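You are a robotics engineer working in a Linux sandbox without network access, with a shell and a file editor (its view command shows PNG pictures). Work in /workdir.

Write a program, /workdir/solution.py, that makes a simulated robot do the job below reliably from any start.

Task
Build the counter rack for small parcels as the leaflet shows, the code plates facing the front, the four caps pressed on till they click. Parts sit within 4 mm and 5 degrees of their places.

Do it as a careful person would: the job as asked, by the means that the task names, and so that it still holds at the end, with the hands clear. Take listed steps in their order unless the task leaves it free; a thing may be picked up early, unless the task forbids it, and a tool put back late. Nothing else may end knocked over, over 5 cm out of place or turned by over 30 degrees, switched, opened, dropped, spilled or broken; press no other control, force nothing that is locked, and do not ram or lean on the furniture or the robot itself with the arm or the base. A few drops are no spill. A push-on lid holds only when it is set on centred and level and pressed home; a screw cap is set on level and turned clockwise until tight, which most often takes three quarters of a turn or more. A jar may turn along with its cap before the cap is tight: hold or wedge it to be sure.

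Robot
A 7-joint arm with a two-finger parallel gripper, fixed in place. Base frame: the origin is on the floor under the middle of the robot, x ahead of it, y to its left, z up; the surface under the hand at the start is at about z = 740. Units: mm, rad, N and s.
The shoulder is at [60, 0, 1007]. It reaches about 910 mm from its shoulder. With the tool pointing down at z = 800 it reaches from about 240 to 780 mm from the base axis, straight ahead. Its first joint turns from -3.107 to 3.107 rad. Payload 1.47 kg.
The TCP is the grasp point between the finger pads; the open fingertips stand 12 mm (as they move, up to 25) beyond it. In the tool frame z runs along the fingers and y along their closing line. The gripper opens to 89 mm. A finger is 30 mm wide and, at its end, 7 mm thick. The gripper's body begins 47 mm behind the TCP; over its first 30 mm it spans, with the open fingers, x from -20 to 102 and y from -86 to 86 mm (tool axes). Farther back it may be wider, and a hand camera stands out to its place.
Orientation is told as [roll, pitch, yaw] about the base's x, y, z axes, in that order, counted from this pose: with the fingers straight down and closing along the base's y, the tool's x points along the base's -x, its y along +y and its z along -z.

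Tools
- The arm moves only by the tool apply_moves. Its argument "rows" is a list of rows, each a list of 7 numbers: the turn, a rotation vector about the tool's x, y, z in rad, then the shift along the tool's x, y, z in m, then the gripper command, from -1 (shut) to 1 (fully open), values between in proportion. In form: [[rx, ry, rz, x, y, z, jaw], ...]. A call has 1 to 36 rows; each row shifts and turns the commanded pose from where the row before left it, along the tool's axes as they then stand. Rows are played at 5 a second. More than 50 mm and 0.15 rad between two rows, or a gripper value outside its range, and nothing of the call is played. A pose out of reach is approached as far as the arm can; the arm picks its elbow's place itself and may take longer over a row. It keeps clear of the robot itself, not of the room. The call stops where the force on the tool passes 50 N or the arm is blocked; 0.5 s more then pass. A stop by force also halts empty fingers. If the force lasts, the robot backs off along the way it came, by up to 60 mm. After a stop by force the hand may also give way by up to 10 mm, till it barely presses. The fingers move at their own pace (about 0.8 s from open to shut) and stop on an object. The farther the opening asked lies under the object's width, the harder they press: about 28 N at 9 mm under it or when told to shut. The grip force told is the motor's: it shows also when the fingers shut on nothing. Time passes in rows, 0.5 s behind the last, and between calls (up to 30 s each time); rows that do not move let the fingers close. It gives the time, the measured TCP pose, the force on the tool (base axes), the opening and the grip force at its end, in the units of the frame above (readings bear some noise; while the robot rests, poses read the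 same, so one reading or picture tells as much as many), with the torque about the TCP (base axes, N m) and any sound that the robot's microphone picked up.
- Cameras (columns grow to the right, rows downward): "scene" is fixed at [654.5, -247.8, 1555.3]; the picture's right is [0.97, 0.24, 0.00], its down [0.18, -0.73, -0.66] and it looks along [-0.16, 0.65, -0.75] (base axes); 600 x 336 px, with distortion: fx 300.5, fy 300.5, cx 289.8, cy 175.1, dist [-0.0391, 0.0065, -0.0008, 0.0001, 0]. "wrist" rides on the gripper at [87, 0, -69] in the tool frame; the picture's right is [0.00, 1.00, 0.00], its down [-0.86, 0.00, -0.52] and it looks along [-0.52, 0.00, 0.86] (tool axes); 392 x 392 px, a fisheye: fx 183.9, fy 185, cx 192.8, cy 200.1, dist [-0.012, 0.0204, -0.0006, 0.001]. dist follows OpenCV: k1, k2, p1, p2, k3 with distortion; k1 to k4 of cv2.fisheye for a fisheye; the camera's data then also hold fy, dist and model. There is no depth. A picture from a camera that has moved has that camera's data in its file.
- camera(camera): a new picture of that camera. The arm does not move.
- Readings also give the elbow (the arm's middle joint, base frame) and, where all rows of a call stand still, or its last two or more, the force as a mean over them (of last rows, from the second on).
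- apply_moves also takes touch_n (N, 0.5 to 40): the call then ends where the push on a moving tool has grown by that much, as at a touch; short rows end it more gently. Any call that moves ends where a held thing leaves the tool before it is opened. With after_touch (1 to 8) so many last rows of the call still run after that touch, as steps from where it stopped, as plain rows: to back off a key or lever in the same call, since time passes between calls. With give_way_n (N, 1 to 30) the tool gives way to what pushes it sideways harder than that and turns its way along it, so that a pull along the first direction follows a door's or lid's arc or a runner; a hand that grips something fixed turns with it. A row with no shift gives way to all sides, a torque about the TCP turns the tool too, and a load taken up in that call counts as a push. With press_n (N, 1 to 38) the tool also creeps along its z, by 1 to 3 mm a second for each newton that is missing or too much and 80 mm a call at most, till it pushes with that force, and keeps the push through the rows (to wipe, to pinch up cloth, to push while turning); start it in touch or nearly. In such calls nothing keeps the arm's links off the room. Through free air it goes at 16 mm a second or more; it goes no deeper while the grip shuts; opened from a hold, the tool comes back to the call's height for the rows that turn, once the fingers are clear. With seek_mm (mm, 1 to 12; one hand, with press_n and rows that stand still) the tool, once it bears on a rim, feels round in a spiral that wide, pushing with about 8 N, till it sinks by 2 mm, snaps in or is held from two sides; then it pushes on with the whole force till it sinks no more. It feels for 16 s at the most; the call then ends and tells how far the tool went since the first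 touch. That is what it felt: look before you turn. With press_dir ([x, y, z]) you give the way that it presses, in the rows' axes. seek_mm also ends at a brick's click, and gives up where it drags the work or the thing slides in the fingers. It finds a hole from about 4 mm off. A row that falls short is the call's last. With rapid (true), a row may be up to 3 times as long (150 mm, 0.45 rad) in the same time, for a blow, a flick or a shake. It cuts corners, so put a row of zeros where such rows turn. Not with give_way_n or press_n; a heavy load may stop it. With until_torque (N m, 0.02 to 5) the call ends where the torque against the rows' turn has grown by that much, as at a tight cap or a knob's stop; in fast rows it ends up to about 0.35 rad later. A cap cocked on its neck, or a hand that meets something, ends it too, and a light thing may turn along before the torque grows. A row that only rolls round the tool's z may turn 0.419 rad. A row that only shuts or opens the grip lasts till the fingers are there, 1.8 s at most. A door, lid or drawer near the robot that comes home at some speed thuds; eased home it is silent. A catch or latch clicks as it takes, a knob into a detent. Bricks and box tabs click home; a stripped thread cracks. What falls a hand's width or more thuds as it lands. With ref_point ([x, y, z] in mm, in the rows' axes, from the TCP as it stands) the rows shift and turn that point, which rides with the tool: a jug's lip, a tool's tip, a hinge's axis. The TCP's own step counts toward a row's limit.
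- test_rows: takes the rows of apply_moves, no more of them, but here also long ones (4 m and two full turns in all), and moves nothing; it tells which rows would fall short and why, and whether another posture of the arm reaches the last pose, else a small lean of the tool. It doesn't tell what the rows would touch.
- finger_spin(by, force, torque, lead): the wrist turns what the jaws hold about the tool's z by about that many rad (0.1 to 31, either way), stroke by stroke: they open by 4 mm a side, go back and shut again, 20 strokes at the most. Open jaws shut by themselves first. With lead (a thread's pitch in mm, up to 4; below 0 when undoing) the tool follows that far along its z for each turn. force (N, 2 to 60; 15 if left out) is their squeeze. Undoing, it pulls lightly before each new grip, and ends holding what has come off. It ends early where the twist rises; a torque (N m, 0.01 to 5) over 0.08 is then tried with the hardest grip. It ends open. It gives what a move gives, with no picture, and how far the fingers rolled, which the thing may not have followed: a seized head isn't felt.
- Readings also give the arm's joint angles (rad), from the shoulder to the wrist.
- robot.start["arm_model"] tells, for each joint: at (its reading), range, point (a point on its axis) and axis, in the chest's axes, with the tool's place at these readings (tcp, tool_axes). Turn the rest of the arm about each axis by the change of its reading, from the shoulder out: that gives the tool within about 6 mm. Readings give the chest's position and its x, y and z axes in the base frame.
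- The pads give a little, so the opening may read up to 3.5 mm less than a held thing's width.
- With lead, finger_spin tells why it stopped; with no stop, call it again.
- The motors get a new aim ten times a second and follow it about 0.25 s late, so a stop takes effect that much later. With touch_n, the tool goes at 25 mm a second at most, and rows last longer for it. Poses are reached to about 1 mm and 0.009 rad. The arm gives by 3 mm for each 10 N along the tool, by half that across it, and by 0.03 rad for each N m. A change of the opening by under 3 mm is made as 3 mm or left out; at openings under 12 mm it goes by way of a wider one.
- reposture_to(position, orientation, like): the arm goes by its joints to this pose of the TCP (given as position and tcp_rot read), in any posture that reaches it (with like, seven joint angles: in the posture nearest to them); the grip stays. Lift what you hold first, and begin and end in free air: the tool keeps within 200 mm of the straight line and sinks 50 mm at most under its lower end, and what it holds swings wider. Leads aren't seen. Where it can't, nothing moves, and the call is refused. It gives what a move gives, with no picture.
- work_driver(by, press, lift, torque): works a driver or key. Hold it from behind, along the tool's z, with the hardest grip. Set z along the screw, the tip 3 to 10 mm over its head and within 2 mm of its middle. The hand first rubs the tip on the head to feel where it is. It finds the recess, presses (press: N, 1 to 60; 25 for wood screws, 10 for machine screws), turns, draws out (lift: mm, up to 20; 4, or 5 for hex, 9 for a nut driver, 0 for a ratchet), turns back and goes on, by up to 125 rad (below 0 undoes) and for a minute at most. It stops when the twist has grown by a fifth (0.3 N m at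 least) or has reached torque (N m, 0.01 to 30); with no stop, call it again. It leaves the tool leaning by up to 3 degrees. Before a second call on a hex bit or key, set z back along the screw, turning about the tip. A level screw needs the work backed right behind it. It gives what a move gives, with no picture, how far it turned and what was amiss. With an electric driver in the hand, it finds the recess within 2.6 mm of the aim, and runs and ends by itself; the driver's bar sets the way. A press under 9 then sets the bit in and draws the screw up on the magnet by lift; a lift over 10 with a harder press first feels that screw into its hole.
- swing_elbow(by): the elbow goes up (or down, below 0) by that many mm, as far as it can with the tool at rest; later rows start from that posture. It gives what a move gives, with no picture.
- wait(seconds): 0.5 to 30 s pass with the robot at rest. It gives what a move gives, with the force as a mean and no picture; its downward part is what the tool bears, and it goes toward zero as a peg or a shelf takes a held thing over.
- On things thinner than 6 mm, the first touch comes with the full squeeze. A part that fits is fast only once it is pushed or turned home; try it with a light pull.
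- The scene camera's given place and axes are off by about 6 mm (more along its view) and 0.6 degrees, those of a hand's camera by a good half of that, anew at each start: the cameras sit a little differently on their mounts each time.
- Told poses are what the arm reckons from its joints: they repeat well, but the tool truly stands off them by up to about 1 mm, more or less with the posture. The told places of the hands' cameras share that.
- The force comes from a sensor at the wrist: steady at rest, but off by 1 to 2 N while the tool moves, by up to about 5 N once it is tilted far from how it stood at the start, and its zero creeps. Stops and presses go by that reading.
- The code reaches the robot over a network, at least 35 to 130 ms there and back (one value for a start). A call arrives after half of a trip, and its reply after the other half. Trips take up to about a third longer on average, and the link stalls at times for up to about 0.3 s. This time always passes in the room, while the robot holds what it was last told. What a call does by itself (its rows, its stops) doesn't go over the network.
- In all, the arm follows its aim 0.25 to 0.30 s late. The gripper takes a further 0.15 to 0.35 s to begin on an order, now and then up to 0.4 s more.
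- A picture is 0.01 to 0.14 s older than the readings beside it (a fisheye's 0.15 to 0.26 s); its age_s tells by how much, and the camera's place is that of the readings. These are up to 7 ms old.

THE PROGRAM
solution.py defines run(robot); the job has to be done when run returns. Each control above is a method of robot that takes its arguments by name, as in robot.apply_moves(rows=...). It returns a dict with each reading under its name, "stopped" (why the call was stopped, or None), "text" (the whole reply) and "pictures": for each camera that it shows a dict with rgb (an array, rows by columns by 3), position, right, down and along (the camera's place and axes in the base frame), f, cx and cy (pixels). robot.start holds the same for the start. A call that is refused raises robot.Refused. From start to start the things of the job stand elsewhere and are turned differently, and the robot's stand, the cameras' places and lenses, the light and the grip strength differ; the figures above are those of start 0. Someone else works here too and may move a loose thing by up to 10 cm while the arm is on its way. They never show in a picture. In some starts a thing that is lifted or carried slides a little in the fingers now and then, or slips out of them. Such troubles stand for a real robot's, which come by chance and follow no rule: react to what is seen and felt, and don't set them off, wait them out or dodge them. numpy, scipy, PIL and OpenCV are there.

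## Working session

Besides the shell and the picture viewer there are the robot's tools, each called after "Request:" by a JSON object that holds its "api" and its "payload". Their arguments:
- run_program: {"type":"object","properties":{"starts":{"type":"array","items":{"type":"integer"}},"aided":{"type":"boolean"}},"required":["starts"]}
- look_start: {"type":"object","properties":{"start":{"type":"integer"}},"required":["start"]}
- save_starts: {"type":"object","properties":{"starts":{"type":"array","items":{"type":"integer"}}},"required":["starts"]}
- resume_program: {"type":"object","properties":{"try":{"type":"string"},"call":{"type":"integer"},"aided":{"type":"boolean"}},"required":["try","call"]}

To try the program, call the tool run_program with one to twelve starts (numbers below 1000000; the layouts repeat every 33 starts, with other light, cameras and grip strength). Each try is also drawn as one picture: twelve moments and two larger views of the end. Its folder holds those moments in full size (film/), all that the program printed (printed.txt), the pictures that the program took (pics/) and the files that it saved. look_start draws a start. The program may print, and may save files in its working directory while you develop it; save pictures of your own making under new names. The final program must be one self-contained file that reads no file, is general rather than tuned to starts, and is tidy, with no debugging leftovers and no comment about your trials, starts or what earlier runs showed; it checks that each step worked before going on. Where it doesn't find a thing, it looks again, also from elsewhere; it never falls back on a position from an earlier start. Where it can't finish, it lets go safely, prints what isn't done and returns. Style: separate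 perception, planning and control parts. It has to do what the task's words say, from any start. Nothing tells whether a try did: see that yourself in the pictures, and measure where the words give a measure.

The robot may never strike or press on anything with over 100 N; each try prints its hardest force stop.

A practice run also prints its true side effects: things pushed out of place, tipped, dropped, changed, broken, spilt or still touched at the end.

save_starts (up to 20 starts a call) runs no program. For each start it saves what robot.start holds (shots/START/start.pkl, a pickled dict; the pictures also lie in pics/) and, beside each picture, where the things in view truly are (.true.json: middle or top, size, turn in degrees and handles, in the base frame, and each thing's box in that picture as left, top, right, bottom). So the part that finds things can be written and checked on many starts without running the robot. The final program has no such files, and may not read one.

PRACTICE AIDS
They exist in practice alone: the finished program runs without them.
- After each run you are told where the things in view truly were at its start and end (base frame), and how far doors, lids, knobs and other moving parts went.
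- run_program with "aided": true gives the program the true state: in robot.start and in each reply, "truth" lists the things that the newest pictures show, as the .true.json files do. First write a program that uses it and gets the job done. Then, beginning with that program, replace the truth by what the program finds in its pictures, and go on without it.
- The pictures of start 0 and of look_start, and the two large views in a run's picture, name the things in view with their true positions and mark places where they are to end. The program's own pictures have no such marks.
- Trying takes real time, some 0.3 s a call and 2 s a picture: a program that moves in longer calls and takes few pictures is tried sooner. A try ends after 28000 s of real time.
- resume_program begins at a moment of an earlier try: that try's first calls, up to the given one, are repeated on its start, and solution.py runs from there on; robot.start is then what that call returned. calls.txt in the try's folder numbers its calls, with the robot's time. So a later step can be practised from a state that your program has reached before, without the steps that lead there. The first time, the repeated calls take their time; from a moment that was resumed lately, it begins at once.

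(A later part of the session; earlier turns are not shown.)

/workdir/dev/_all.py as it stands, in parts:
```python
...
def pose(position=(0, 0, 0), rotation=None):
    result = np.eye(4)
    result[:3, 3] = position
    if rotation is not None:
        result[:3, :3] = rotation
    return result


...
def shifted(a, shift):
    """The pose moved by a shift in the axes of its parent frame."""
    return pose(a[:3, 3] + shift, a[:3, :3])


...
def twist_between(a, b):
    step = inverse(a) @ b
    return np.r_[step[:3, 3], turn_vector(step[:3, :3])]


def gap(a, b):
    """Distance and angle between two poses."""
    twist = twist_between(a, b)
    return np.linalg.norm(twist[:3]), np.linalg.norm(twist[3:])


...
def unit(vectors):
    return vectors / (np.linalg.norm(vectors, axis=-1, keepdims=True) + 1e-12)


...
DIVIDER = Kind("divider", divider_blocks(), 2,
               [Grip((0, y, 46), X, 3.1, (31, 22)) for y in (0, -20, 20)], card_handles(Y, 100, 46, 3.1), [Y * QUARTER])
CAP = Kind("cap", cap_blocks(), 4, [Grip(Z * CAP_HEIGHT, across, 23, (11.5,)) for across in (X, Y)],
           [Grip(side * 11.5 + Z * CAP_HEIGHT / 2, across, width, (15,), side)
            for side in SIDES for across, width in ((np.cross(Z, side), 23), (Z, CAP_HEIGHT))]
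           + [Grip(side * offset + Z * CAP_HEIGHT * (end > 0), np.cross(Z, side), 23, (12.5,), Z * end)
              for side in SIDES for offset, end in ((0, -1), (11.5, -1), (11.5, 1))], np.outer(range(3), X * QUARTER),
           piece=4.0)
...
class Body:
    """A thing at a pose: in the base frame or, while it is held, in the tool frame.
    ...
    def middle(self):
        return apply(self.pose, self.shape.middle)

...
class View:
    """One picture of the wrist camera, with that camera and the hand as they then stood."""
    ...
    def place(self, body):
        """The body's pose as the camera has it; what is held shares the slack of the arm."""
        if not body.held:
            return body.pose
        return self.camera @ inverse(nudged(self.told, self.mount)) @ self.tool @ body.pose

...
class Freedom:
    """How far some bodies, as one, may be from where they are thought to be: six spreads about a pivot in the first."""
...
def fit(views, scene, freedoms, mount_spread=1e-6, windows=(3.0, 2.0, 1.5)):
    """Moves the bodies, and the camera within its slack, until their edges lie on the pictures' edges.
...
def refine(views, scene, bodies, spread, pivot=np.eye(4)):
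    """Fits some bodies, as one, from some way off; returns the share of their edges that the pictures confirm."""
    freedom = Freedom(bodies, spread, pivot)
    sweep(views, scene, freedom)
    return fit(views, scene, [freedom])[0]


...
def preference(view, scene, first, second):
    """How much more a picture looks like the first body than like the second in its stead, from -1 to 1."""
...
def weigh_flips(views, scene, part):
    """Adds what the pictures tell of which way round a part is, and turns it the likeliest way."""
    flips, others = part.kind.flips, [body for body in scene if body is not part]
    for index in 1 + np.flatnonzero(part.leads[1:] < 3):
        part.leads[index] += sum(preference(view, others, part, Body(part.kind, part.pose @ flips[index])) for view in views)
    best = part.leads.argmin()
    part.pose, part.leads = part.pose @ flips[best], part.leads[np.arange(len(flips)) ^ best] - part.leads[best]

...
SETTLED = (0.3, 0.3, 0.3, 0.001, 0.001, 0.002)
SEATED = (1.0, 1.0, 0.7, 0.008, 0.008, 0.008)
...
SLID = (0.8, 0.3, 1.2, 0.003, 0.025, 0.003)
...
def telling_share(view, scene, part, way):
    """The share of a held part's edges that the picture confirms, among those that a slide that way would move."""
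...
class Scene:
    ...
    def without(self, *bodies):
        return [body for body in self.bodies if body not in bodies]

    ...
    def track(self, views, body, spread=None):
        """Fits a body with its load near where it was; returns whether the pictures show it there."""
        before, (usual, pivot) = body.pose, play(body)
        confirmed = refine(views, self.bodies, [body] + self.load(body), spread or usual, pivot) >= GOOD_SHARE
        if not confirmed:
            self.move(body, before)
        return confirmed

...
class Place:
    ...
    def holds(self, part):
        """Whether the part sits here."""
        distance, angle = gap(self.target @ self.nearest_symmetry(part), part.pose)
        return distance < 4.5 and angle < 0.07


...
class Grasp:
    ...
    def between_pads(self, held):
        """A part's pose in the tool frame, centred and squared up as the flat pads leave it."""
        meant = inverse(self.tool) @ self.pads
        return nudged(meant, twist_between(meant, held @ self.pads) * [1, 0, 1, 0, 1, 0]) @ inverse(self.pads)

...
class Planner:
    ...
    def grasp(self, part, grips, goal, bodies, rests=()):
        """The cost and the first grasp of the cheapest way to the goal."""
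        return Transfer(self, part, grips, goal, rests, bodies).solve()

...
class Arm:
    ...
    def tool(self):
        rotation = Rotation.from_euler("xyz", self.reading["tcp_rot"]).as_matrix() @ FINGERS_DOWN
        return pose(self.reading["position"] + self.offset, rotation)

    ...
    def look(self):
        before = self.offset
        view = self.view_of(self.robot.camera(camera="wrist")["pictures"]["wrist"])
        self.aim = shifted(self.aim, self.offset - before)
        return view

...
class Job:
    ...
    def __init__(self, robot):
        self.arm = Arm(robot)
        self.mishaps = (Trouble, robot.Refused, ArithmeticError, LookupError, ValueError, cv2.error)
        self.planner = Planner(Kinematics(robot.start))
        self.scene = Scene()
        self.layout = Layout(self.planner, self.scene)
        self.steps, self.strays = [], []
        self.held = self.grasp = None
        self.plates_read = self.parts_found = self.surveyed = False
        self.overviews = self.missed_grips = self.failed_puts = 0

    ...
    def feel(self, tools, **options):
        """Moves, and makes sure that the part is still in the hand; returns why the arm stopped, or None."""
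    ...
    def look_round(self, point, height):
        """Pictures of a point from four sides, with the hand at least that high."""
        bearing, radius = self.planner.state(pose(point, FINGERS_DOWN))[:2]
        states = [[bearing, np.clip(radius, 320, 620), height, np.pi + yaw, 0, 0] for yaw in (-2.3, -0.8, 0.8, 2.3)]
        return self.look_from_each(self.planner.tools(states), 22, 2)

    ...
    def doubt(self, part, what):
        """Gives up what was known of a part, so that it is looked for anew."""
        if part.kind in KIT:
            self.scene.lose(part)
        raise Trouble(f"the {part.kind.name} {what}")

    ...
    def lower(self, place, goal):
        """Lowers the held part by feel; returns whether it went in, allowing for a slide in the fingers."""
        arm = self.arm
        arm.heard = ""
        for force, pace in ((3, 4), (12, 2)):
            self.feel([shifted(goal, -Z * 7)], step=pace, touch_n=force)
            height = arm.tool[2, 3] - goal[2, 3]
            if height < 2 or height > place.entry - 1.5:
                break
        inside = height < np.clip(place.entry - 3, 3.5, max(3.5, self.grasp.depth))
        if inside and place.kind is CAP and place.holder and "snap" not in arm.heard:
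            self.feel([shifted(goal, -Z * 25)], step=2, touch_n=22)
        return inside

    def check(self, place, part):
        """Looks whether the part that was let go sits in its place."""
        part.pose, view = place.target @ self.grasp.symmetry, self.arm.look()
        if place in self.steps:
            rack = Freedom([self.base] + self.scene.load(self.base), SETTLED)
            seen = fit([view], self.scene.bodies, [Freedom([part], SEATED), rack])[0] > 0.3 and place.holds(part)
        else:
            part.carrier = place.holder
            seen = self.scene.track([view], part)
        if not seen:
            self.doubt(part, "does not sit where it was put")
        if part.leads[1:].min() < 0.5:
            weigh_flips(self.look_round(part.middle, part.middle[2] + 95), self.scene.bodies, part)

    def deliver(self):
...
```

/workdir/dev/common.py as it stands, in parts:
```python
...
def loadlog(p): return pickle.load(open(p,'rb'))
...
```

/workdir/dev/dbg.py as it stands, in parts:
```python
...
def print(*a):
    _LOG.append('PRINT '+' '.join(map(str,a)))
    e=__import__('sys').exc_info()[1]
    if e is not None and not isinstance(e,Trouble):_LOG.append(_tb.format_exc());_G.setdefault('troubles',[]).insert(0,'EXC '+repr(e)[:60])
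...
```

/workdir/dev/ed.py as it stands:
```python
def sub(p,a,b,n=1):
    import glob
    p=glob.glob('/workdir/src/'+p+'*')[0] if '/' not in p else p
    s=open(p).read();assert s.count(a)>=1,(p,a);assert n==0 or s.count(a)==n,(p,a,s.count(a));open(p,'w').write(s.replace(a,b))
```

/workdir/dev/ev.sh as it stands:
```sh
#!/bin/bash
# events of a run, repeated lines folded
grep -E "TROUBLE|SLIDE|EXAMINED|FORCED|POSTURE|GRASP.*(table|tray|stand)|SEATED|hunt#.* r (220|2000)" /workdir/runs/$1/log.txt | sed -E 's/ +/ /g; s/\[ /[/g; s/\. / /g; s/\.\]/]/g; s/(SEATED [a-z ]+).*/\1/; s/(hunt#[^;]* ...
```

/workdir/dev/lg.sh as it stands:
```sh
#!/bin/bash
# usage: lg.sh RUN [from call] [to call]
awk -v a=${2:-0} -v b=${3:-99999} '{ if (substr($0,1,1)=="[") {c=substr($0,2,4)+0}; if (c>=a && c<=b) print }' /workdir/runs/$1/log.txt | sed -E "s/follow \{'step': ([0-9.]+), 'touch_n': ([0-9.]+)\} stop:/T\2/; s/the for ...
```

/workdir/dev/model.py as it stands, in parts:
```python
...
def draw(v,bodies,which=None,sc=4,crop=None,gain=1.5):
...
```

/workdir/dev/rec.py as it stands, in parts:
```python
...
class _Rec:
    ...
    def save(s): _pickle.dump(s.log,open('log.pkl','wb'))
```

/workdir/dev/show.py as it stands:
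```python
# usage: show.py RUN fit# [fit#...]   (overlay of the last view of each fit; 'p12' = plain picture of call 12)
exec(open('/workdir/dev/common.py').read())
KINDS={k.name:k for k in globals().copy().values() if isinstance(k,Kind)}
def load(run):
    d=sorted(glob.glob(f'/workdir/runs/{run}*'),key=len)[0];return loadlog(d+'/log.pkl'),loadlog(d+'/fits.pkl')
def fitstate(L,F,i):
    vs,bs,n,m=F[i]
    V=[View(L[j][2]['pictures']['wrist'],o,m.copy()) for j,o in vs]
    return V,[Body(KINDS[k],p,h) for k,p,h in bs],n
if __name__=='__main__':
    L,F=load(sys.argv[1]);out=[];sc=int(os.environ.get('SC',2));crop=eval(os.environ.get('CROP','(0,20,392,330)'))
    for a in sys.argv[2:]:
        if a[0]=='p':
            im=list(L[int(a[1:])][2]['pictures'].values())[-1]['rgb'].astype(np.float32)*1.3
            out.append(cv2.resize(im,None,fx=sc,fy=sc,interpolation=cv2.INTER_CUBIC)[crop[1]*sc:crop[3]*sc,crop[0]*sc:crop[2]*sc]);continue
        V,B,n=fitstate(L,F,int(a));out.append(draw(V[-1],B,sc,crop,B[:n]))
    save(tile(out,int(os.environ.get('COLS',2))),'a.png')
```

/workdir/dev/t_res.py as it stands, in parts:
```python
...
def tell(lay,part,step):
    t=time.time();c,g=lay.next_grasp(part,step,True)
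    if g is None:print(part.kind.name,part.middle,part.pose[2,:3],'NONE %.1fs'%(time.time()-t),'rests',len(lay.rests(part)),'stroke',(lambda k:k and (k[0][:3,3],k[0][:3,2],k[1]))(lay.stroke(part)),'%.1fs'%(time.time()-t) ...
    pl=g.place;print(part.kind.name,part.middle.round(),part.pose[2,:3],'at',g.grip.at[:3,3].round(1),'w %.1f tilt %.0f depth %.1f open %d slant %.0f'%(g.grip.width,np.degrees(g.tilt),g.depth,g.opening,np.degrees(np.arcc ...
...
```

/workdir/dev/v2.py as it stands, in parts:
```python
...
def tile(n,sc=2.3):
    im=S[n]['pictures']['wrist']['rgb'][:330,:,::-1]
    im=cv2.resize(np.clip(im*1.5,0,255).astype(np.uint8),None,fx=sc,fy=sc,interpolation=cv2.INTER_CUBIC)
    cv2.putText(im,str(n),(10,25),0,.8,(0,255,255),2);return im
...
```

```bash
cd /workdir; cat src/45_scene.py
```

```text
# ======================================================================================
# Perception: where everything is
# ======================================================================================

ON_TABLE = flat_pose(0, 0, TABLE_Z)
HALF_TURN = flat_pose(0, 0, 0, np.pi)
STANDING = (1.5, 1.5, 0.5, 0.001, 0.001, 0.008)
SETTLED = (0.3, 0.3, 0.3, 0.001, 0.001, 0.002)
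SEATED = (1.0, 1.0, 0.7, 0.008, 0.008, 0.008)
IN_SLOT = (1.5, 1.5, 0.4, 0.015, 0.015, 0.015)
ON_END = (1.0, 2.0, 0.4, 0.015, 0.05, 0.015)
GRIPPED = (0.8, 0.3, 0.8, 0.003, 0.005, 0.003)
SLID = (0.8, 0.3, 1.2, 0.003, 0.025, 0.003)
GOOD_SHARE, ROUGH_SHARE = 0.36, 0.2


def play(body):
    """The spread and the pivot of a thing that was last seen from afar: it stays on what bears it."""
    if body.carrier and lean_of(body.pose) < 0.5:
        return IN_SLOT, np.eye(4)
    yaw = yaw_of(body.pose) if abs(body.pose[2, 0]) < 0.7 else yaw_of(body.pose @ flat_pose(0, 0, 0, QUARTER))
    pivot = inverse(body.pose) @ flat_pose(*body.middle, yaw)
    if body.carrier:
        return ON_END, pivot @ pose(-Z * np.linalg.norm(body.length) / 2)
    if body.kind is PANEL:
        return (4.0, 4.0, 5.0, 0.06, 0.06, 0.025), pivot
    return (4.0, 4.0, 0.2, 0.001, 0.001, np.clip(10 / body.shape.size, 0.025, 0.3)), pivot


def nearest_views(views, body, count=2):
    """The views that show the body largest."""
    def size(view):
        points = apply(body.pose, body.shape.edge_points[::5])
        seen = view.shows(view.project(points)) & (view.render([view.hand], points)[2] < 0)
        return seen.mean() / np.linalg.norm(body.middle - view.camera[:3, 3])
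    return sorted(views, key=size, reverse=True)[:count]


def telling_share(view, scene, part, way):
    """The share of a held part's edges that the picture confirms, among those that a slide that way would move."""
    outline = Outline(view, part, scene)
    if not len(outline):
        return 0.0
    outline.match(1.5)
    motion = np.abs(outline.linearise()[1][:, :3] @ (way @ part.pose[:3, :3]))
    weight = outline.weight * np.minimum(motion / 0.5, 1) ** 2
    return (weight * outline.strength * np.exp(-(outline.offset / 0.9) ** 2)).sum() / (weight.sum() + 0.1)


def bite_of(part, grasp, down):
    """How far a held part can slide down before it leaves the fingertips."""
    tips = np.array([(x, 0, fingertip_reach(grasp.grip.width)) for x in (-15, 15)])
    return (tips @ down).max() - (apply(part.pose, part.shape.corners) @ down).min()


def refine_held(view, scene, part, grasp):
    """Fits the held part where it was, unless the picture clearly shows that it slid; returns how far it slid."""
    before, down = grasp.hold, unit(-view.tool[2, :3] * [1, 0, 1])
    part.pose, slid = before, (before @ grasp.tool)[:3, 3] @ down
    slides = np.arange(min(0.0, 1.5 - slid), min(bite_of(part, grasp, down), 48), 3.0)
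    fits = []
    for slide, spread, handicap in [(0.0, GRIPPED, 0.0)] + [(slide, SLID, 0.17) for slide in slides]:
        part.pose = shifted(before, down * slide)
        refine([view], scene, [part], spread, grasp.pads)
        fits.append((telling_share(view, scene, part, down) - handicap, part.pose))
        if fits[0][0] > 0.5:
            break
    part.pose = max(fits, key=lambda entry: entry[0])[1]
    if part.pose is not fits[0][1]:
        grasp.hold = grasp.between_pads(part.pose)
    return ((part.pose - before) @ grasp.pads)[:3, 3] @ down


class Scene:
    """The bodies on the table, as far as the pictures have shown them."""

    def __init__(self):
        self.bodies, self.table, self.last_seen = [], None, {}

    def of(self, kind):
        return [body for body in self.bodies if body.kind is kind]

    def without(self, *bodies):
        return [body for body in self.bodies if body not in bodies]

    def load(self, carrier):
        return [body for body in self.bodies if body.carrier is carrier]

    def loose(self):
        """The parts that lie on their own."""
        return [body for body in self.load(None) if body.kind in KIT and not body.held]

    def move(self, body, at):
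        """Puts a body, with all that it carries, at a pose."""
        for part in self.load(body):
            part.pose = at @ inverse(body.pose) @ part.pose
        body.pose = at

    def track(self, views, body, spread=None):
        """Fits a body with its load near where it was; returns whether the pictures show it there."""
        before, (usual, pivot) = body.pose, play(body)
        confirmed = refine(views, self.bodies, [body] + self.load(body), spread or usual, pivot) >= GOOD_SHARE
        if not confirmed:
            self.move(body, before)
        return confirmed

    def judge(self, views, kind, at):
        """The share and the bodies of a thing, with what it comes with, fitted near that pose."""
        body = Body(kind, at)
        bodies = [body] + [Body(part, at @ place, carrier=body) for part, place in CONTENTS.get(kind, [])]
        views = nearest_views(views, body)
        if kind is PANEL:
            refine(views, self.bodies, bodies, *play(body))
        return refine(views, self.bodies, bodies, *play(body)), bodies

    def find(self, top, kind, wanted=1, least=GOOD_SHARE):
        """Adds up to so many things of a kind from the map; returns how many it found."""
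        rest = shifted(ON_TABLE, Z * 10) if kind is PANEL else ON_TABLE
        turns = {BASE: (0, np.pi), FRONT_BEAM: (0, np.pi), REAR_BEAM: (0, np.pi), STAND: (0, np.pi / 2)}.get(kind, (0,))
        judged, found = [], []
        for score, start in top.candidates(kind, rest, 2 * wanted + 1, self.bodies):
            for angle in turns:
                share, bodies = self.judge(top.views, kind, start @ flat_pose(0, 0, 0, angle))
                judged.append((share + score, share, bodies))
            if wanted == 1 and max(entry[1] for entry in judged) > 0.6:
                break
        for _, share, bodies in sorted(judged, key=lambda entry: -entry[0]):
            if share >= least and len(found) < wanted and all(gap(bodies[0].pose, at)[0] > 20 for at in found):
                found.append(bodies[0].pose)
                bodies[0].leads[2:3] = 0
                self.bodies += bodies
        return len(found)

    def find_again(self, top, body):
        """Finds a known holder with its load, where it was or where it has been moved."""
        before = body.pose
        starts = [min((at @ flat_pose(0, 0, 0, k * np.pi / 2) for k in range(4)), key=lambda at: gap(at, before)[1])
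                  for _, at in top.candidates(body.kind, ON_TABLE, 3, self.without(body, *self.load(body)))]
        for start in [before] + starts:
            self.move(body, start)
            if self.track(nearest_views(top.views, body), body):
                return
        self.move(body, before)

    def find_holders(self, top):
        """Starts anew with the base, the leaflet, the tray and the stand; returns the kinds that were not seen."""
        self.bodies, self.table = [], top.table
        return [kind for kind in HOLDERS if not self.find(top, kind, least=ROUGH_SHARE)]

    def confirm_holders(self, top):
        for kind in HOLDERS:
            self.find_again(top, self.of(kind)[0])

    def missing(self):
        """One entry for each part of the kit whose place is not known."""
        return [kind for kind, count in KIT.items() for _ in range(count - len(self.of(kind)))]

    def find_parts(self, top):
        """Finds the parts that stand on the table as they came."""
        for kind in dict.fromkeys(self.missing()):
            self.find(top, kind, self.missing().count(kind))

    def lose(self, part):
        """Takes a part out of the scene, but remembers how it last stood."""
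        self.bodies.remove(part)
        self.last_seen[part.kind] = part

    def confirm_loose(self, top):
        """Forgets the loose parts that are no longer where they were, and adds the panel's trestle once it is bare."""
        for part in self.loose():
            before = part.pose
            if not self.track(nearest_views(top.views, part), part):
                self.lose(part)
            elif gap(before, part.pose)[0] < 2:
                part.pose = before
        if not self.of(TRESTLE):
            self.find(top, TRESTLE)

    def read_plates(self, view, tray):
        """Adds the plates in the tray's pockets, each with the colour and the facing that the picture shows."""
        plates = []
        for x, y in TRAY_POCKETS:
            options = [Body(kind, tray.pose @ flat_pose(x, y, TRAY_DECK, yaw), carrier=tray)
                       for kind in (GREEN_PLATE, PURPLE_PLATE) for yaw in (0, np.pi)]
            plates.append(min(options, key=lambda plate: colour_miss(view, self.bodies, plate)))
        if plates[0].kind is not plates[1].kind:
            self.bodies += plates
        return plates[0].kind is not plates[1].kind
```

```bash
cd /workdir; cat > dev/t_c.py <<'E'
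exec(open('/workdir/dev/show.py').read().split("if __name__")[0])
L,F=load('041_start45')
V0,B0,n=fitstate(L,F,22)
V1,B1,n=fitstate(L,F,24)
out=[draw(V0[-1],B0,4,(150,110,250,250),B0[:1])]
hold=B0[0].pose
view=V1[-1];down=unit(-view.tool[2,:3]*[1,0,1]);print(down)
part=B1[0]
for s in (0,3,6,9,12,15,18,21,24,27):
    part.pose=shifted(hold,down*s)
    print(s,round(telling_share(view,B1,part,down),2),end='; ')
    if s in(0,9,18):out.append(draw(view,B1,4,(150,110,250,250),[part]))
save(tile(out,4),'a.png')
E
python dev/t_c.py
```

```text
[-0.76  0.    0.65]
0 0.1; 3 0.03; 6 0.03; 9 0.02; 12 0.02; 15 0.02; 18 0.02; 21 0.02; 24 0.04; 27 0.36; 
```

View /workdir/dev/a.png

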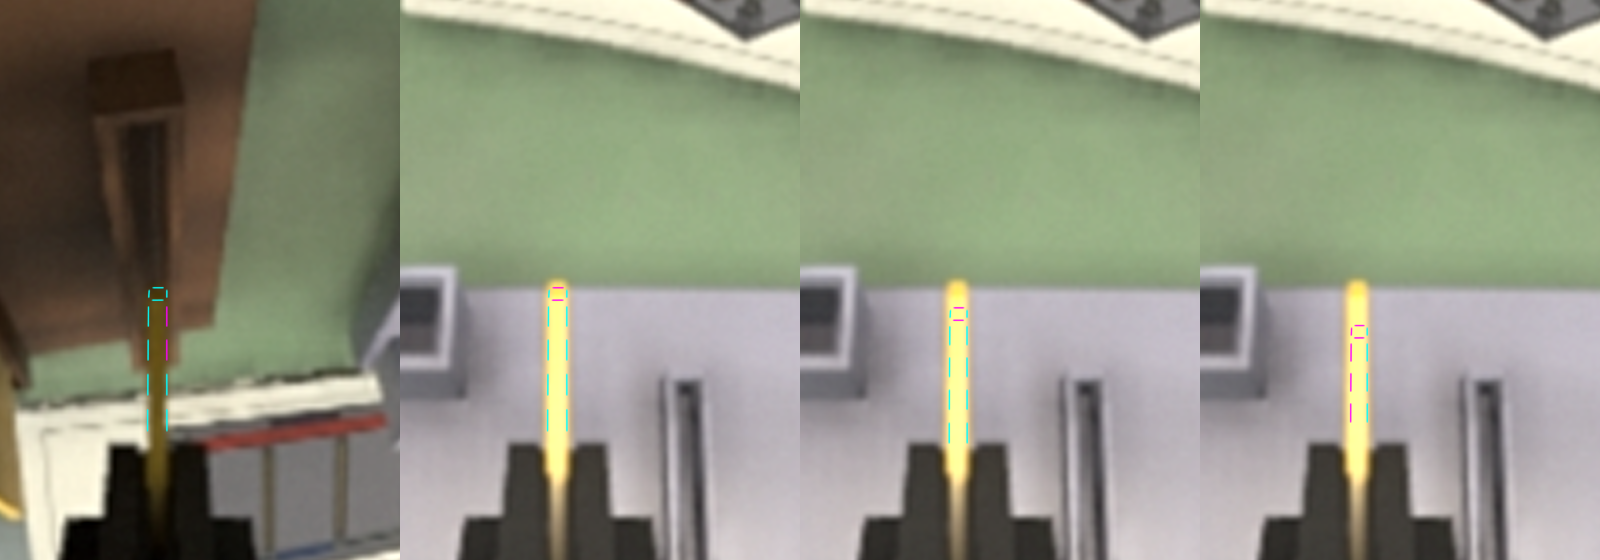

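```bash
cd /workdir; cat > dev/t_slid.py <<'E'
exec(open('/workdir/dev/show.py').read().split("if __name__")[0])
import re
for d in sorted(glob.glob('/workdir/runs/0[34]*_start*')):
    if not os.path.exists(d+'/fits.pkl'):continue
    lines=open(d+'/log.txt').read().split('\n')
    ev=[i for i,l in enumerate(lines) if ' SLID ' in l and 'held' in l]
    if not ev:continue
    try:L,F=load(os.path.basename(d))
    except Exception as e:continue
    for i in ev:
        m=re.search(r'fit#(\d+) held (.*) SLID (\S+) tell (\S+) \((.*)\)',lines[i]);k=int(m[1])
        V,B,n=fitstate(L,F,k);view=V[-1];part=B[0];down=unit(-view.tool[2,:3]*[1,0,1])
        old=Body(part.kind,shifted(part.pose,-down*float(m[3])),True)
        p=preference(view,B[1:],part,old)
        nxt=next((l for l in lines[i+1:] if 'LOWER' in l or 'TROUBLE' in l or ' SLID ' in l),'')
        nxt=re.sub(r'^\[.*?\] +|q \[.*|fit#\d+ held|tell.*| out of the fingers','',nxt)
        print(os.path.basename(d)[1:].replace('start',''),k,m[2][:7],m[3],m[4],'pref %.2f'%p,'|',nxt.replace(m[2],'')[:30])
E
python dev/t_slid.py > dev/slid.txt 2>&1; wc -l dev/slid.txt; sort -k3,3 dev/slid.txt | awk '{print}' | grep -E "pref (-|0\.[01])"; echo; grep -vE "pref (-|0\.[01])" dev/slid.txt | grep -vE "True height -?[012]\.|slipped|slid in" 
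```

```text
62 dev/slid.txt
34_29 257 cap 3.5 0.55 pref 0.00 | LOWER  True height -3.2 
34_29 280 cap 9.3 0.52 pref 0.00 | LOWER  False height 7.8 
35_8 178 cap 10.5 0.53 pref 0.00 | TROUBLE the  slid in the finge
35_8 188 cap 9.2 0.67 pref 0.00 | LOWER  True height -7.9 
36_44 170 cap 3.2 0.64 pref 0.00 | LOWER  True height -4.2 
36_50 145 cap 21.4 0.63 pref 0.00 | LOWER  True height -6.7 
40_129 142 cap -5.0 0.58 pref 0.19 | LOWER  True height 0.4 
41_48 189 cap 3.2 0.49 pref 0.00 | LOWER  True height -3.3 
30_11 111 divider 6.9 0.83 pref 0.00 | LOWER  True height 0.6 
30_11 123 divider 3.3 0.87 pref 0.00 | LOWER  True height 1.4 
30_5 105 divider 15.0 0.85 pref 0.00 |   SLID 3.8 
30_5 108 divider 3.8 0.76 pref 0.09 | LOWER  True height 1.8 
31_21 39 divider 39.1 0.61 pref 0.00 |   SLID 18.0 
31_21 41 divider 18.0 0.19 pref 0.00 | LOWER  True height -5.2 
34_27 109 divider 5.7 0.72 pref 0.01 | LOWER  True height -5.5 
34_29 155 divider 14.8 0.87 pref 0.00 | LOWER  True height 2.2 
35_3 8 divider 15.1 0.84 pref 0.00 | TROUBLE the  slipped
36_45 55 divider 5.7 0.83 pref 0.00 | LOWER  True height 0.0 
36_9 109 divider 5.3 0.88 pref 0.00 | LOWER  True height 1.0 
41_45 123 divider 17.8 0.49 pref 0.00 |   SLID -9.7 
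41_45 126 divider -9.7 0.81 pref 0.00 | LOWER  False height 10.3 
41_45 24 divider 27.1 0.37 pref 0.00 | LOWER  True height -7.4 
41_51 22 divider 8.1 0.79 pref 0.00 | LOWER  True height 1.0 
41_9 15 divider 12.5 0.80 pref 0.00 | LOWER  True height 2.5 
36_51 1 green c 14.2 0.61 pref 0.00 | TROUBLE the  slipped
41_49 3 green c 5.7 0.35 pref 0.00 | LOWER  True height -2.2 
30_11 50 post 20.8 0.75 pref 0.00 | TROUBLE the  slipped
30_11 59 post 3.1 0.53 pref 0.00 | LOWER  True height -0.2 
30_17 29 post 25.3 0.62 pref 0.00 | LOWER  True height -7.0 
34_31 36 post 28.9 0.62 pref 0.00 | LOWER  True height -7.6 
35_4 33 post 7.1 0.57 pref 0.00 | LOWER  True height 4.1 
35_6 60 post 28.8 0.84 pref 0.00 | LOWER  True height 4.8 
36_44 45 post 24.1 0.58 pref 0.00 | LOWER  True height -6.8 
36_48 45 post 22.8 0.57 pref 0.00 | TROUBLE the  slipped
36_49 59 post 39.3 0.52 pref -0.82 | LOWER  True height -7.2 
36_50 29 post 23.6 0.64 pref 0.00 | LOWER  True height -6.8 
36_52 51 post 15.9 0.56 pref 0.00 | LOWER  True height -7.0 
40_100 33 post 9.2 0.63 pref 0.00 | LOWER  True height 3.3 
40_100 44 post 5.4 0.54 pref 0.00 | LOWER  True height -5.3 
40_104 29 post 32.0 0.66 pref 0.00 | LOWER  True height 0.4 
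40_155 29 post 46.3 0.61 pref -0.61 | TROUBLE the  slid in the finge
41_45 52 post 15.3 0.72 pref 0.00 | LOWER  True height 6.1 
41_48 45 post 20.8 0.66 pref 0.00 | TROUBLE the  slipped
41_49 29 post 36.1 0.56 pref 0.00 | LOWER  True height -6.8 
41_49 71 post 11.2 0.59 pref 0.00 | LOWER  True height 2.6 
41_51 72 post 3.5 0.56 pref 0.00 | LOWER  True height 0.8 
30_5 99 purple  3.8 0.76 pref 0.00 | LOWER  True height 1.5 
35_27 90 purple  3.2 0.35 pref 0.00 | TROUBLE the  slid in the finge
36_44 106 purple  3.1 0.57 pref 0.00 | LOWER  True height 1.0 
30_11 68 rear be 6.6 0.53 pref 0.00 | LOWER  True height -2.7 
35_3 99 shelf p 7.7 0.34 pref 0.00 | TROUBLE the  was caught
40_100 82 shelf p 7.2 0.61 pref 0.18 | LOWER  True height -2.3 
30_17 117 wire ba 5.4 0.70 pref 0.00 | LOWER  True height 1.9 
35_4 134 wire ba 6.1 0.71 pref 0.00 | LOWER  True height 2.5 
40_104 117 wire ba 6.1 0.73 pref 0.00 | LOWER  True height 2.0 
41_9 113 wire ba 12.6 0.72 pref 0.00 | TROUBLE the  slipped
41_9 138 wire ba 5.1 0.68 pref 0.00 | LOWER  True height 1.1 

31_21 68 post 37.3 0.62 pref 0.25 | LOWER  True height -6.9 
35_4 99 shelf p 10.2 0.57 pref 0.25 | LOWER  True height -4.7 
41_45 61 post 5.9 0.59 pref 0.35 | LOWER  True height 4.7 
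```

```bash
cd /workdir; sed -n 15,90p src/30_camera.py | grep -n "held" ; python - <<'E'
s=open('/workdir/dev/t_slid.py').read()
s=s.replace("""old=Body(part.kind,shifted(part.pose,-down*float(m[3])),True)
        p=preference(view,B[1:],part,old)""","""old=Body(part.kind,view.tool@shifted(part.pose,-down*float(m[3])))
        p=preference(view,B[1:],Body(part.kind,view.tool@part.pose),old)""")
open('/workdir/dev/t_slid.py','w').write(s)
E
python dev/t_slid.py > dev/slid.txt 2>&1; sort -k3,3 dev/slid.txt | sed -E 's/LOWER +//; s/height //; s/TROUBLE the +//' | paste - - | column -t -s$'\t'
```

```text
21:        """The body's pose as the camera has it; what is held shares the slack of the arm."""
22:        if not body.held:bash: column: command not found
```

```bash
cd /workdir; sort -k3,3 dev/slid.txt | sed -E 's/LOWER +//; s/height //; s/TROUBLE the +//; s/pref //' | paste - - ; sed -n 33,40p src/30_camera.py
```

```text
34_29 257 cap 3.5 0.55 0.15 | True -3.2 	34_29 280 cap 9.3 0.52 -0.20 | False 7.8 
35_32 189 cap -3.6 0.53 0.54 | True -1.8 	35_8 178 cap 10.5 0.53 0.20 | slid in the finge
35_8 188 cap 9.2 0.67 0.53 | True -7.9 	36_44 170 cap 3.2 0.64 0.24 | True -4.2 
36_50 145 cap 21.4 0.63 -0.50 | True -6.7 	40_129 142 cap -5.0 0.58 0.68 | True 0.4 
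41_48 189 cap 3.2 0.49 0.18 | True -3.3 	30_11 111 divider 6.9 0.83 0.29 | True 0.6 
30_11 123 divider 3.3 0.87 0.46 | True 1.4 	30_5 105 divider 15.0 0.85 0.73 |   SLID 3.8 
30_5 108 divider 3.8 0.76 0.34 | True 1.8 	31_21 39 divider 39.1 0.61 -0.01 |   SLID 18.0 
31_21 41 divider 18.0 0.19 0.15 | True -5.2 	34_27 109 divider 5.7 0.72 0.26 | True -5.5 
34_29 155 divider 14.8 0.87 0.57 | True 2.2 	35_3 8 divider 15.1 0.84 0.56 | slipped
36_45 55 divider 5.7 0.83 0.40 | True 0.0 	36_9 109 divider 5.3 0.88 0.25 | True 1.0 
41_45 123 divider 17.8 0.49 0.46 |   SLID -9.7 	41_45 126 divider -9.7 0.81 -0.35 | False 10.3 
41_45 24 divider 27.1 0.37 0.40 | True -7.4 	41_51 22 divider 8.1 0.79 0.44 | True 1.0 
41_9 15 divider 12.5 0.80 0.75 | True 2.5 	36_51 1 green c 14.2 0.61 0.34 | slipped
41_49 3 green c 5.7 0.35 0.32 | True -2.2 	30_11 50 post 20.8 0.75 -0.07 | slipped
30_11 59 post 3.1 0.53 -0.13 | True -0.2 	30_17 29 post 25.3 0.62 -0.43 | True -7.0 
31_21 68 post 37.3 0.62 -0.14 | True -6.9 	34_31 36 post 28.9 0.62 -0.22 | True -7.6 
35_4 33 post 7.1 0.57 -0.02 | True 4.1 	35_6 60 post 28.8 0.84 0.05 | True 4.8 
36_44 45 post 24.1 0.58 -0.38 | True -6.8 	36_48 45 post 22.8 0.57 -0.29 | slipped
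36_49 59 post 39.3 0.52 0.09 | True -7.2 	36_50 29 post 23.6 0.64 -0.34 | True -6.8 
36_52 51 post 15.9 0.56 -0.02 | True -7.0 	40_100 33 post 9.2 0.63 0.00 | True 3.3 
40_100 44 post 5.4 0.54 0.10 | True -5.3 	40_104 29 post 32.0 0.66 0.19 | True 0.4 
40_155 29 post 46.3 0.61 -0.29 | slid in the finge	41_45 52 post 15.3 0.72 -0.19 | True 6.1 
41_45 61 post 5.9 0.59 0.00 | True 4.7 	41_48 45 post 20.8 0.66 -0.23 | slipped
41_49 29 post 36.1 0.56 -0.37 | True -6.8 	41_49 71 post 11.2 0.59 -0.12 | True 2.6 
41_51 72 post 3.5 0.56 0.24 | True 0.8 	30_5 99 purple  3.8 0.76 0.41 | True 1.5 
35_27 90 purple  3.2 0.35 0.27 | slid in the finge	36_44 106 purple  3.1 0.57 0.27 | True 1.0 
30_11 68 rear be 6.6 0.53 0.12 | True -2.7 	35_3 99 shelf p 7.7 0.34 0.10 | was caught
35_4 99 shelf p 10.2 0.57 0.46 | True -4.7 	35_6 99 shelf p 5.1 0.62 0.54 | True -1.4 
40_100 82 shelf p 7.2 0.61 0.48 | True -2.3 	30_17 117 wire ba 5.4 0.70 0.43 | True 1.9 
35_4 134 wire ba 6.1 0.71 0.37 | True 2.5 	40_104 117 wire ba 6.1 0.73 0.40 | True 2.0 
41_9 113 wire ba 12.6 0.72 0.59 | slipped	41_9 138 wire ba 5.1 0.68 0.45 | True 1.1 

    def place(self, body):
        """The body's pose as the camera has it; what is held shares the slack of the arm."""
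        if not body.held:
            return body.pose
        return self.camera @ inverse(nudged(self.told, self.mount)) @ self.tool @ body.pose

    def bent(self, angle):
```

```bash
cd /workdir; cat > dev/t_c.py <<'E'
exec(open('/workdir/dev/show.py').read().split("if __name__")[0])
out=[];top=[]
for run,k,s in (('036_start50',29,23.6),('030_start17',29,25.3),('041_start49',29,36.1),('040_start155',29,46.3),('040_start104',29,32),('034_start31',36,28.9),('036_start44',45,24.1)):
    L,F=load(run);V,B,n=fitstate(L,F,k);view=V[-1];part=B[0];down=unit(-view.tool[2,:3]*[1,0,1])
    crop=(168,150,232,270)
    top.append(draw(view,B,4,crop,[part]))
    part.pose=shifted(part.pose,-down*s)
    out.append(draw(view,B,4,crop,[part]))
save(tile(top+out,7),'a.png')
E
python dev/t_c.py; W=130 dev/lg.sh 036_start50 96 108
```

```text
[ 96 202] fit#29 held post SLID 23.6 tell 0.64 (-0.3 0 23.5 | 0 0.9 0)
[ 96 202] TOOK post w 16.1 F [ 0.3 0. -0.9] q [0.7 0.7]
[ 98 207] fit#30 base 0.70 (0.6 1.2 -0.4 | 0 0 0.1);
[ 98 207] fit#31 held post slid 0.3 tell 0.46 (-0.1 0.1 0.3 | 0 -0.2 0)
[100 213] T4 None left (0 0.2 0.3 | 0.2 0.1 0.1) F [ 0.4 0. -0.7] w 16.1 
[101 213] fit#32 base 0.72 (0.3 0.2 -0.4 | 0 0 0);
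[101 213] fit#33 held post slid 0.3 tell 0.46 (-0.2 0.2 0.3 | 0 -0.1 0)
[102 217] T4 None left (-0.3 -0.1 -0.2 | 0.2 0.1 0.1) F [ 0.5 0. -0.7] w 16.1 
[103 220] T3 None left (0.7 -0.3 -0.2 | 0 0 0.1) F [ 0.3 1.6 -0.9] w 16.1 
[103 220] LOWER post True height -6.8 q [0.8 0.5] 
[106 224] fit#34 post 0.48 (0.5 -0.1 0.1 | -0.2 0 0); base 0.71 (0.1 -0.1 -0.1 | 0 0 0.1);
[106 224] SEATED post (-0.6 0.4 0.3 | 0.2 0 -0.1)
[108 226] fit#35 post 0.61 (-1.2 -0.4 0 | -0.2 -0.1 0);
[108 226] GRASP post at [ 0. 0. 175.] out [0. 0. 1.] w 16 tilt 0 slant 0 depth 48 open 38 -> step
```

View /workdir/dev/a.png

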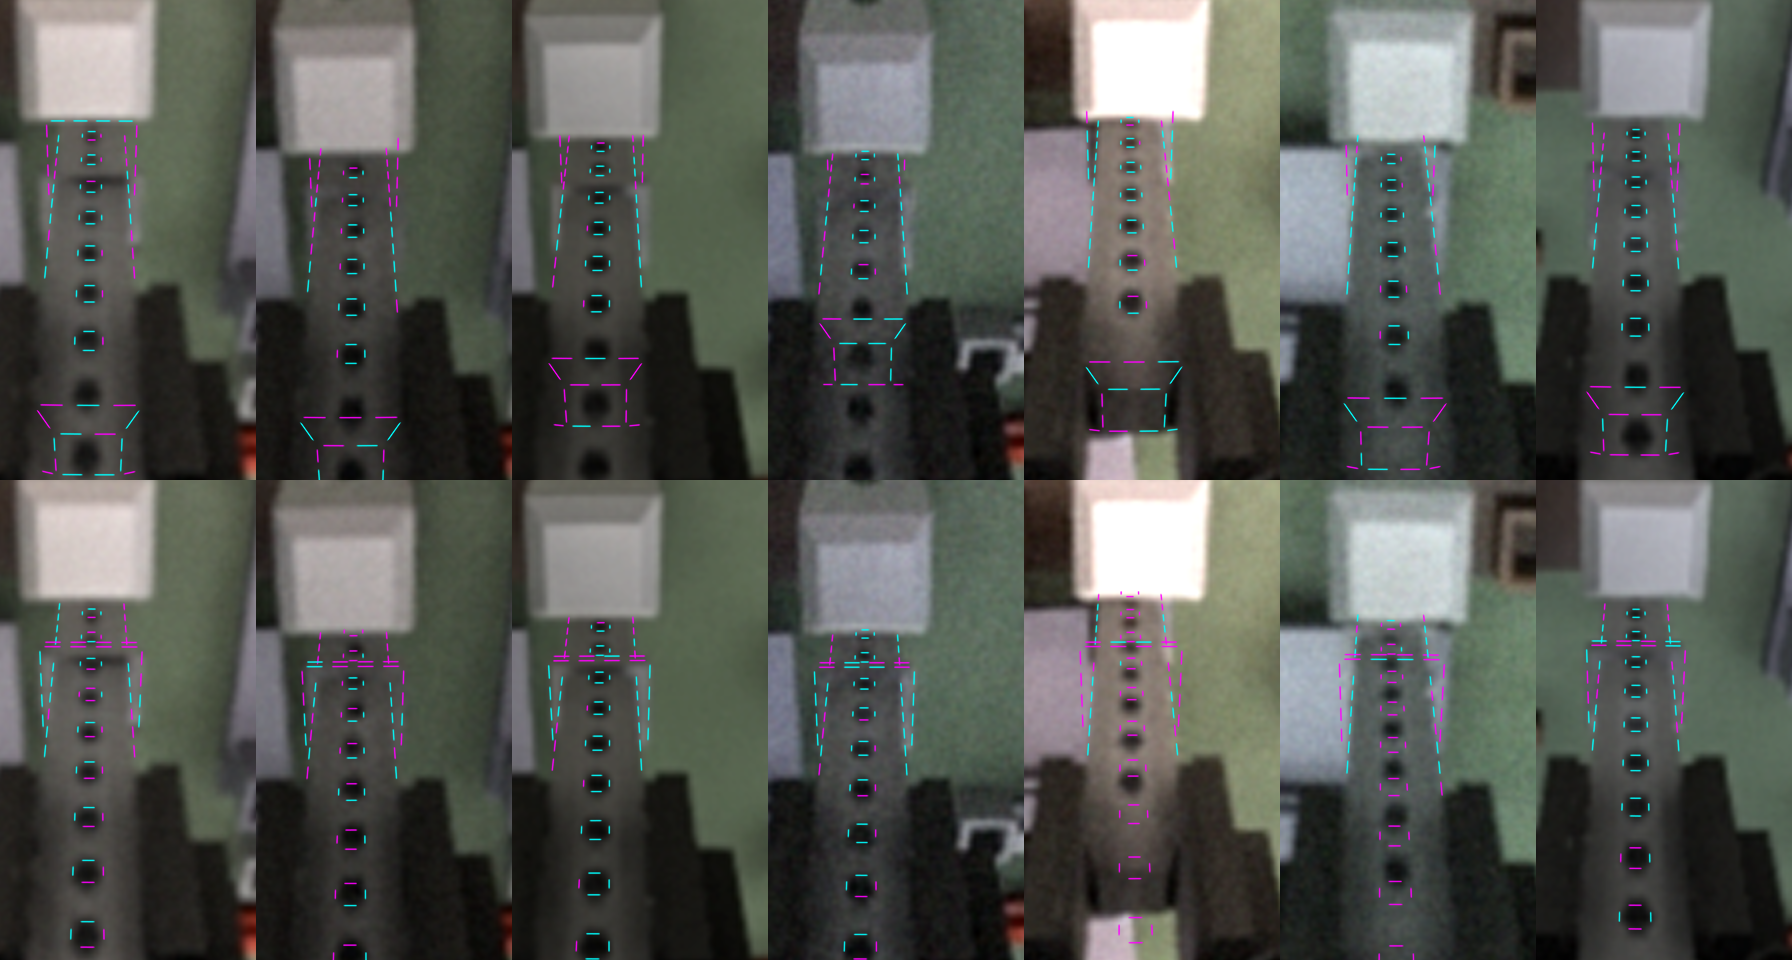

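```bash
cd /workdir; cat > dev/t_chk.py <<'E'
import glob,re,collections,numpy as np
D=collections.defaultdict(list)
for d in sorted(glob.glob('/workdir/runs/0[34]*_start*')):
    try:lines=open(d+'/log.txt').read().split('\n')
    except:continue
    h=None
    for i,l in enumerate(lines):
        m=re.search(r'LOWER .* True height (\S+)',l)
        if m:h=float(m[1])
        m=re.search(r'fit#(\d+) ([a-z ]+) (\d\.\d\d) \(.*\); base',l)
        if m and h is not None:D[m[2]].append((float(m[3]),h,d[-11:],m[1]));h=None
for k,v in D.items():
    s=np.array([e[0] for e in v]);h=np.array([e[1] for e in v])
    print(f'{k:18s} n {len(s)} share pct0,1,5,25,50',np.percentile(s,[0,1,5,25,50]).round(2),'height 1,5,50,95,99',np.percentile(h,[1,5,50,95,99]).round(1))
E
python dev/t_chk.py; grep -n "entry\|Place(" src/55_steps.py | tail -14
```

```text
green code plate   n 53 share pct0,1,5,25,50 [0.42 0.48 0.58 0.67 0.81] height 1,5,50,95,99 [-2.3 -1.   0.3  1.5  3.1]
divider            n 237 share pct0,1,5,25,50 [0.46 0.51 0.57 0.69 0.78] height 1,5,50,95,99 [-4.3 -0.9  0.1  1.8  3.6]
post               n 199 share pct0,1,5,25,50 [0.32 0.37 0.43 0.51 0.57] height 1,5,50,95,99 [-7.  -0.9  0.6  2.6  4.8]
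rear beam          n 49 share pct0,1,5,25,50 [0.26 0.38 0.54 0.61 0.7 ] height 1,5,50,95,99 [-2.2  1.1  1.7  2.5  2.7]
front beam         n 48 share pct0,1,5,25,50 [0.57 0.58 0.64 0.69 0.72] height 1,5,50,95,99 [0.3 0.5 1.1 1.9 3.1]
shelf panel        n 49 share pct0,1,5,25,50 [0.1  0.12 0.69 0.75 0.79] height 1,5,50,95,99 [-5.5 -1.9  0.4  0.8  0.9]
purple code plate  n 45 share pct0,1,5,25,50 [0.33 0.34 0.37 0.49 0.56] height 1,5,50,95,99 [-1.7 -1.2  0.1  1.4  1.9]
wire back          n 38 share pct0,1,5,25,50 [0.68 0.68 0.69 0.75 0.78] height 1,5,50,95,99 [0.3 0.7 1.9 3.6 6.5]
cap                n 143 share pct0,1,5,25,50 [0.31 0.44 0.56 0.67 0.71] height 1,5,50,95,99 [-6.2 -3.6  0.4  2.   3.6]
9:    `entry` is how far above its seat the part first meets what guides it; `supports` are places whose parts carry it.
12:    def __init__(self, kind, holder, seat, entry=0.0, supports=()):
13:        self.kind, self.holder, self.seat, self.entry, self.supports = kind, holder, seat, entry, supports
43:    def step(kind, position, entry, supports=(), yaw=0.0):
44:        return Place(kind, base, flat_pose(*position, yaw), entry, supports)
```

```bash
cd /workdir; sed -n 38,59p src/55_steps.py; cat > dev/t_c.py <<'E'
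exec(open('/workdir/dev/show.py').read().split("if __name__")[0])
L,F=load('041_start45');H=loadlog('/workdir/runs/041_start45/hunts.pkl');h=H[9]
V=[View(L[j][2]['pictures']['wrist'],o,h['mount'].copy()) for j,o in h['views']][:4]
B=[Body(KINDS[k],p,hd) for k,p,hd in h['bodies']]
out=[]
for part in [b for b in B if b.kind is DIVIDER and b.pose[2,3]>750]:
    p0=part.pose
    for spread in (SEATED,(2,2,2,.04,.04,.02),(3,3,3,.05,.05,.03)):
        part.pose=p0
        s=refine(V,B,[part],spread,pose(part.shape.middle))
        d,a=gap(p0,part.pose)
        print(p0[:3,3].round(),'%.2f'%s,'gap %.1f %.3f'%(d,a),twist_between(p0,part.pose).round(2))
    part.pose=p0
E
python dev/t_c.py
```

```text
        return distance < 4.5 and angle < 0.07


def leaflet_steps(base):
    """The places of the rack's parts in the order of the leaflet."""
    def step(kind, position, entry, supports=(), yaw=0.0):
        return Place(kind, base, flat_pose(*position, yaw), entry, supports)

    beam_z = DECK + COLLAR_TOP
    shelf_z, top_z = beam_z + LEDGE_TOP, DECK + POST_LENGTH
    lower = [step(GREEN_PLATE, (0, BASE_POCKET_Y, DECK), 10)]
    lower += [step(DIVIDER, (x, 0, DECK), SLOT_TOP - DECK) for x in LOWER_SLOTS]
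    posts = {(i, j): step(POST, (i * POST_X, j * POST_Y, DECK), SOCKET_TOP - DECK) for i, j in CORNERS}
    front_posts, rear_posts = ([posts[i, j] for i in (-1, 1)] for j in (-1, 1))
    front = step(FRONT_BEAM, (0, -POST_Y, beam_z), top_z - beam_z, front_posts)
    rear = step(REAR_BEAM, (0, POST_Y, beam_z), top_z - beam_z, rear_posts, np.pi)
    panel = step(PANEL, (0, 0, shelf_z), BEAM_HEIGHT - LEDGE_TOP, [front, rear])
    upper = [step(PURPLE_PLATE, (0, BEAM_POCKET_Y - POST_Y, beam_z + POCKET_FLOOR), POCKET_TOP - POCKET_FLOOR, [front])]
    upper += [step(DIVIDER, (x, 0, shelf_z + PANEL_DECK), PANEL_HEIGHT - PANEL_DECK, [panel]) for x in UPPER_SLOTS]
    back = step(WIRE_BACK, (0, POST_Y, beam_z + BEAM_HEIGHT), top_z - beam_z - BEAM_HEIGHT, rear_posts)
    caps = [step(CAP, (i * POST_X, j * POST_Y, top_z - CAP_DEPTH), CAP_DEPTH, [posts[i, j]]) for i, j in CORNERS]
    return [*lower, *posts.values(), rear, front, panel, *upper, back, *caps]
[529. 384. 755.] 0.73 gap 1.1 0.002 [-1.06 -0.27  0.12  0.   -0.   -0.  ]
[529. 384. 755.] 0.75 gap 0.7 0.014 [-0.54 -0.31  0.24  0.   -0.01 -0.  ]
[529. 384. 755.] 0.75 gap 0.7 0.014 [-0.55 -0.34  0.25 -0.   -0.01 -0.  ]
[443. 458. 755.] 0.56 gap 1.1 0.004 [ 0.98 -0.27  0.52 -0.    0.   -0.  ]
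[443. 458. 755.] 0.68 gap 4.8 0.047 [ 2.18 -3.44  2.58 -0.04 -0.03 -0.01]
[443. 458. 755.] 0.69 gap 5.6 0.054 [ 2.08 -4.02  3.24 -0.04 -0.03 -0.01]
[486. 421. 755.] 0.69 gap 1.9 0.016 [ 1.86  0.01  0.1   0.    0.02 -0.  ]
[486. 421. 755.] 0.82 gap 2.5 0.115 [-2.45 -0.13  0.23  0.    0.12 -0.  ]
[486. 421. 755.] 0.82 gap 2.5 0.117 [-2.51 -0.16  0.26  0.    0.12 -0.  ]
```

```bash
cd /workdir; python - <<'E'
import sys
sys.path.insert(0,'/workdir/dev')
from ed import sub
sub('80','''        """Lowers the held part by feel; returns whether it went in, allowing for a slide in the fingers."""
        arm = self.arm
        arm.heard = ""
        for force, pace in ((3, 4), (12, 2)):
            self.feel([shifted(goal, -Z * 7)], step=pace, touch_n=force)
''','''        """Lowers the held part by feel; returns whether it went in, allowing for a slide that was missed or overrated."""
        arm, slid = self.arm, max(0.0, -goal[2, :3] @ (self.held.pose @ self.grasp.tool)[:3, 3])
        arm.heard = ""
        for force, pace in ((3, 4), (12, 2)):
            self.feel([shifted(goal, -Z * (7 + slid))], step=pace, touch_n=force)
''')
sub('80','''            self.feel([shifted(goal, -Z * 25)], step=2, touch_n=22)
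        return inside
''','''            self.feel([shifted(arm.aim, -Z * 25)], step=2, touch_n=22)
        self.felt_odd = abs(height) > 3 and place.kind is not CAP
        return inside
''')
sub('80','''        """Looks whether the part that was let go sits in its place."""
        part.pose, view = place.target @ self.grasp.symmetry, self.arm.look()
        if place in self.steps:
            rack = Freedom([self.base] + self.scene.load(self.base), SETTLED)
            seen = fit([view], self.scene.bodies, [Freedom([part], SEATED), rack])[0] > 0.3 and place.holds(part)
        else:
            part.carrier = place.holder
            seen = self.scene.track([view], part)
        if not seen:
            self.doubt(part, "does not sit where it was put")
        if part.leads[1:].min() < 0.5:
            weigh_flips(self.look_round(part.middle, part.middle[2] + 95), self.scene.bodies, part)
''','''        """Looks whether the part that was let go sits in its place; from all round if it felt odd or may be reversed."""
        scene, part.pose, view = self.scene, place.target @ self.grasp.symmetry, self.arm.look()
        if place in self.steps:
            rack = Freedom([self.base] + scene.load(self.base), SETTLED)
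            seen = fit([view], scene.bodies, [Freedom([part], SEATED), rack])[0] > 0.3 and place.holds(part)
        else:
            part.carrier = place.holder
            seen = scene.track([view], part)
        if seen and (self.felt_odd and place in self.steps or part.leads[1:].min() < 0.5):
            views, twin = self.look_round(part.middle, part.middle[2] + 95), Body(part.kind, part.pose)
            refine(views, scene.without(part), [twin], ASKEW, pose(part.shape.middle))
            seen = place.holds(twin) or place not in self.steps
            weigh_flips(views, scene.bodies, part)
        if not seen:
            self.doubt(part, "does not sit where it was put")
''')
sub('80','self.plates_read = self.parts_found = self.surveyed = False','self.plates_read = self.parts_found = self.surveyed = self.felt_odd = False')
sub('45','''IN_SLOT = ''','''ASKEW = (2.0, 2.0, 2.0, 0.04, 0.04, 0.02)
IN_SLOT = ''')
sub('45','''    part.pose = max(fits, key=lambda entry: entry[0])[1]
    if part.pose is not fits[0][1]:
        grasp.hold = grasp.between_pads(part.pose)
''','''    part.pose = max(fits, key=lambda entry: entry[0])[1]
    if part.pose is not fits[0][1]:
        moved, unmoved = (Body(part.kind, view.tool @ at) for at in (part.pose, fits[0][1]))
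        if preference(view, [body for body in scene if body is not part], moved, unmoved) > -0.21:
            grasp.hold = grasp.between_pads(part.pose)
        else:
            part.pose = fits[0][1]
''')
E
X="hunt|POSTURE" W=130 dev/ev.sh 041_start1 300 400 | head -12; grep -n "EXAMINED\|hunt#" runs/041_start1/log.txt | tail -3 | cut -c1-200; grep SURVEY runs/041_start1/log.txt | tail -1 | cut -c1-700
```

```text
309 SEATED shelf panel 
318 FORCED DROP purple code plate [505.4 314.6 1024.7]
320 TROUBLE the purple code plate slipped out of the fingers
340 EXAMINED 1.49 [619 198 756] up[-0.7 -0.7 -0 ]
343 GRASP purple code plate at [0 1.9 24 ] out [0 1 0] w 64 tilt -40 slant 41 depth 2.7 open 86 -> tray[675 139 745] up[0 -0 1]
368 TROUBLE the purple code plate cannot be gripped where it is
380 TROUBLE the purple code plate cannot be gripped where it is
391 TROUBLE the purple code plate cannot be gripped where it is
249:[331   773]   hunt#6 purple code plate r 220 1.06 [619. 197. 763.] up[0.7 0.7 0.1]; 1.04 [619. 197. 763.] up[0.7 0.7 0.1]; 1.04 [619. 197. 763.] up[-0.7 -0.7 -0.1]
251:[340   810]   hunt#7 purple code plate r 57 1.49 [619. 198. 757.] up[ 0.7  0.7 -0. ]; 1.49 [619. 198. 756.] up[0.7 0.7 0. ]; 1.48 [619. 198. 756.] up[0.7 0.7 0. ]
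253:[340   810]   EXAMINED 1.49 [619. 198. 756.] up[-0.7 -0.7 -0. ]
[534  1287] SURVEY base 506,418,761 -56/0; leaflet 684,614,873 -40/0; tray 691,229,748 -45/0; stand 378,643,754 135/0; green c 444,377,774 -56/0; wire ba 143,660,766 51/0; cap 698,71,747 144/0; cap 594,159,747 128/0; cap 595,37,747 141/0; cap 507,176,747 143/0; trestle 201,550,747 45/0; purple  675,139,764 -46/180;
```

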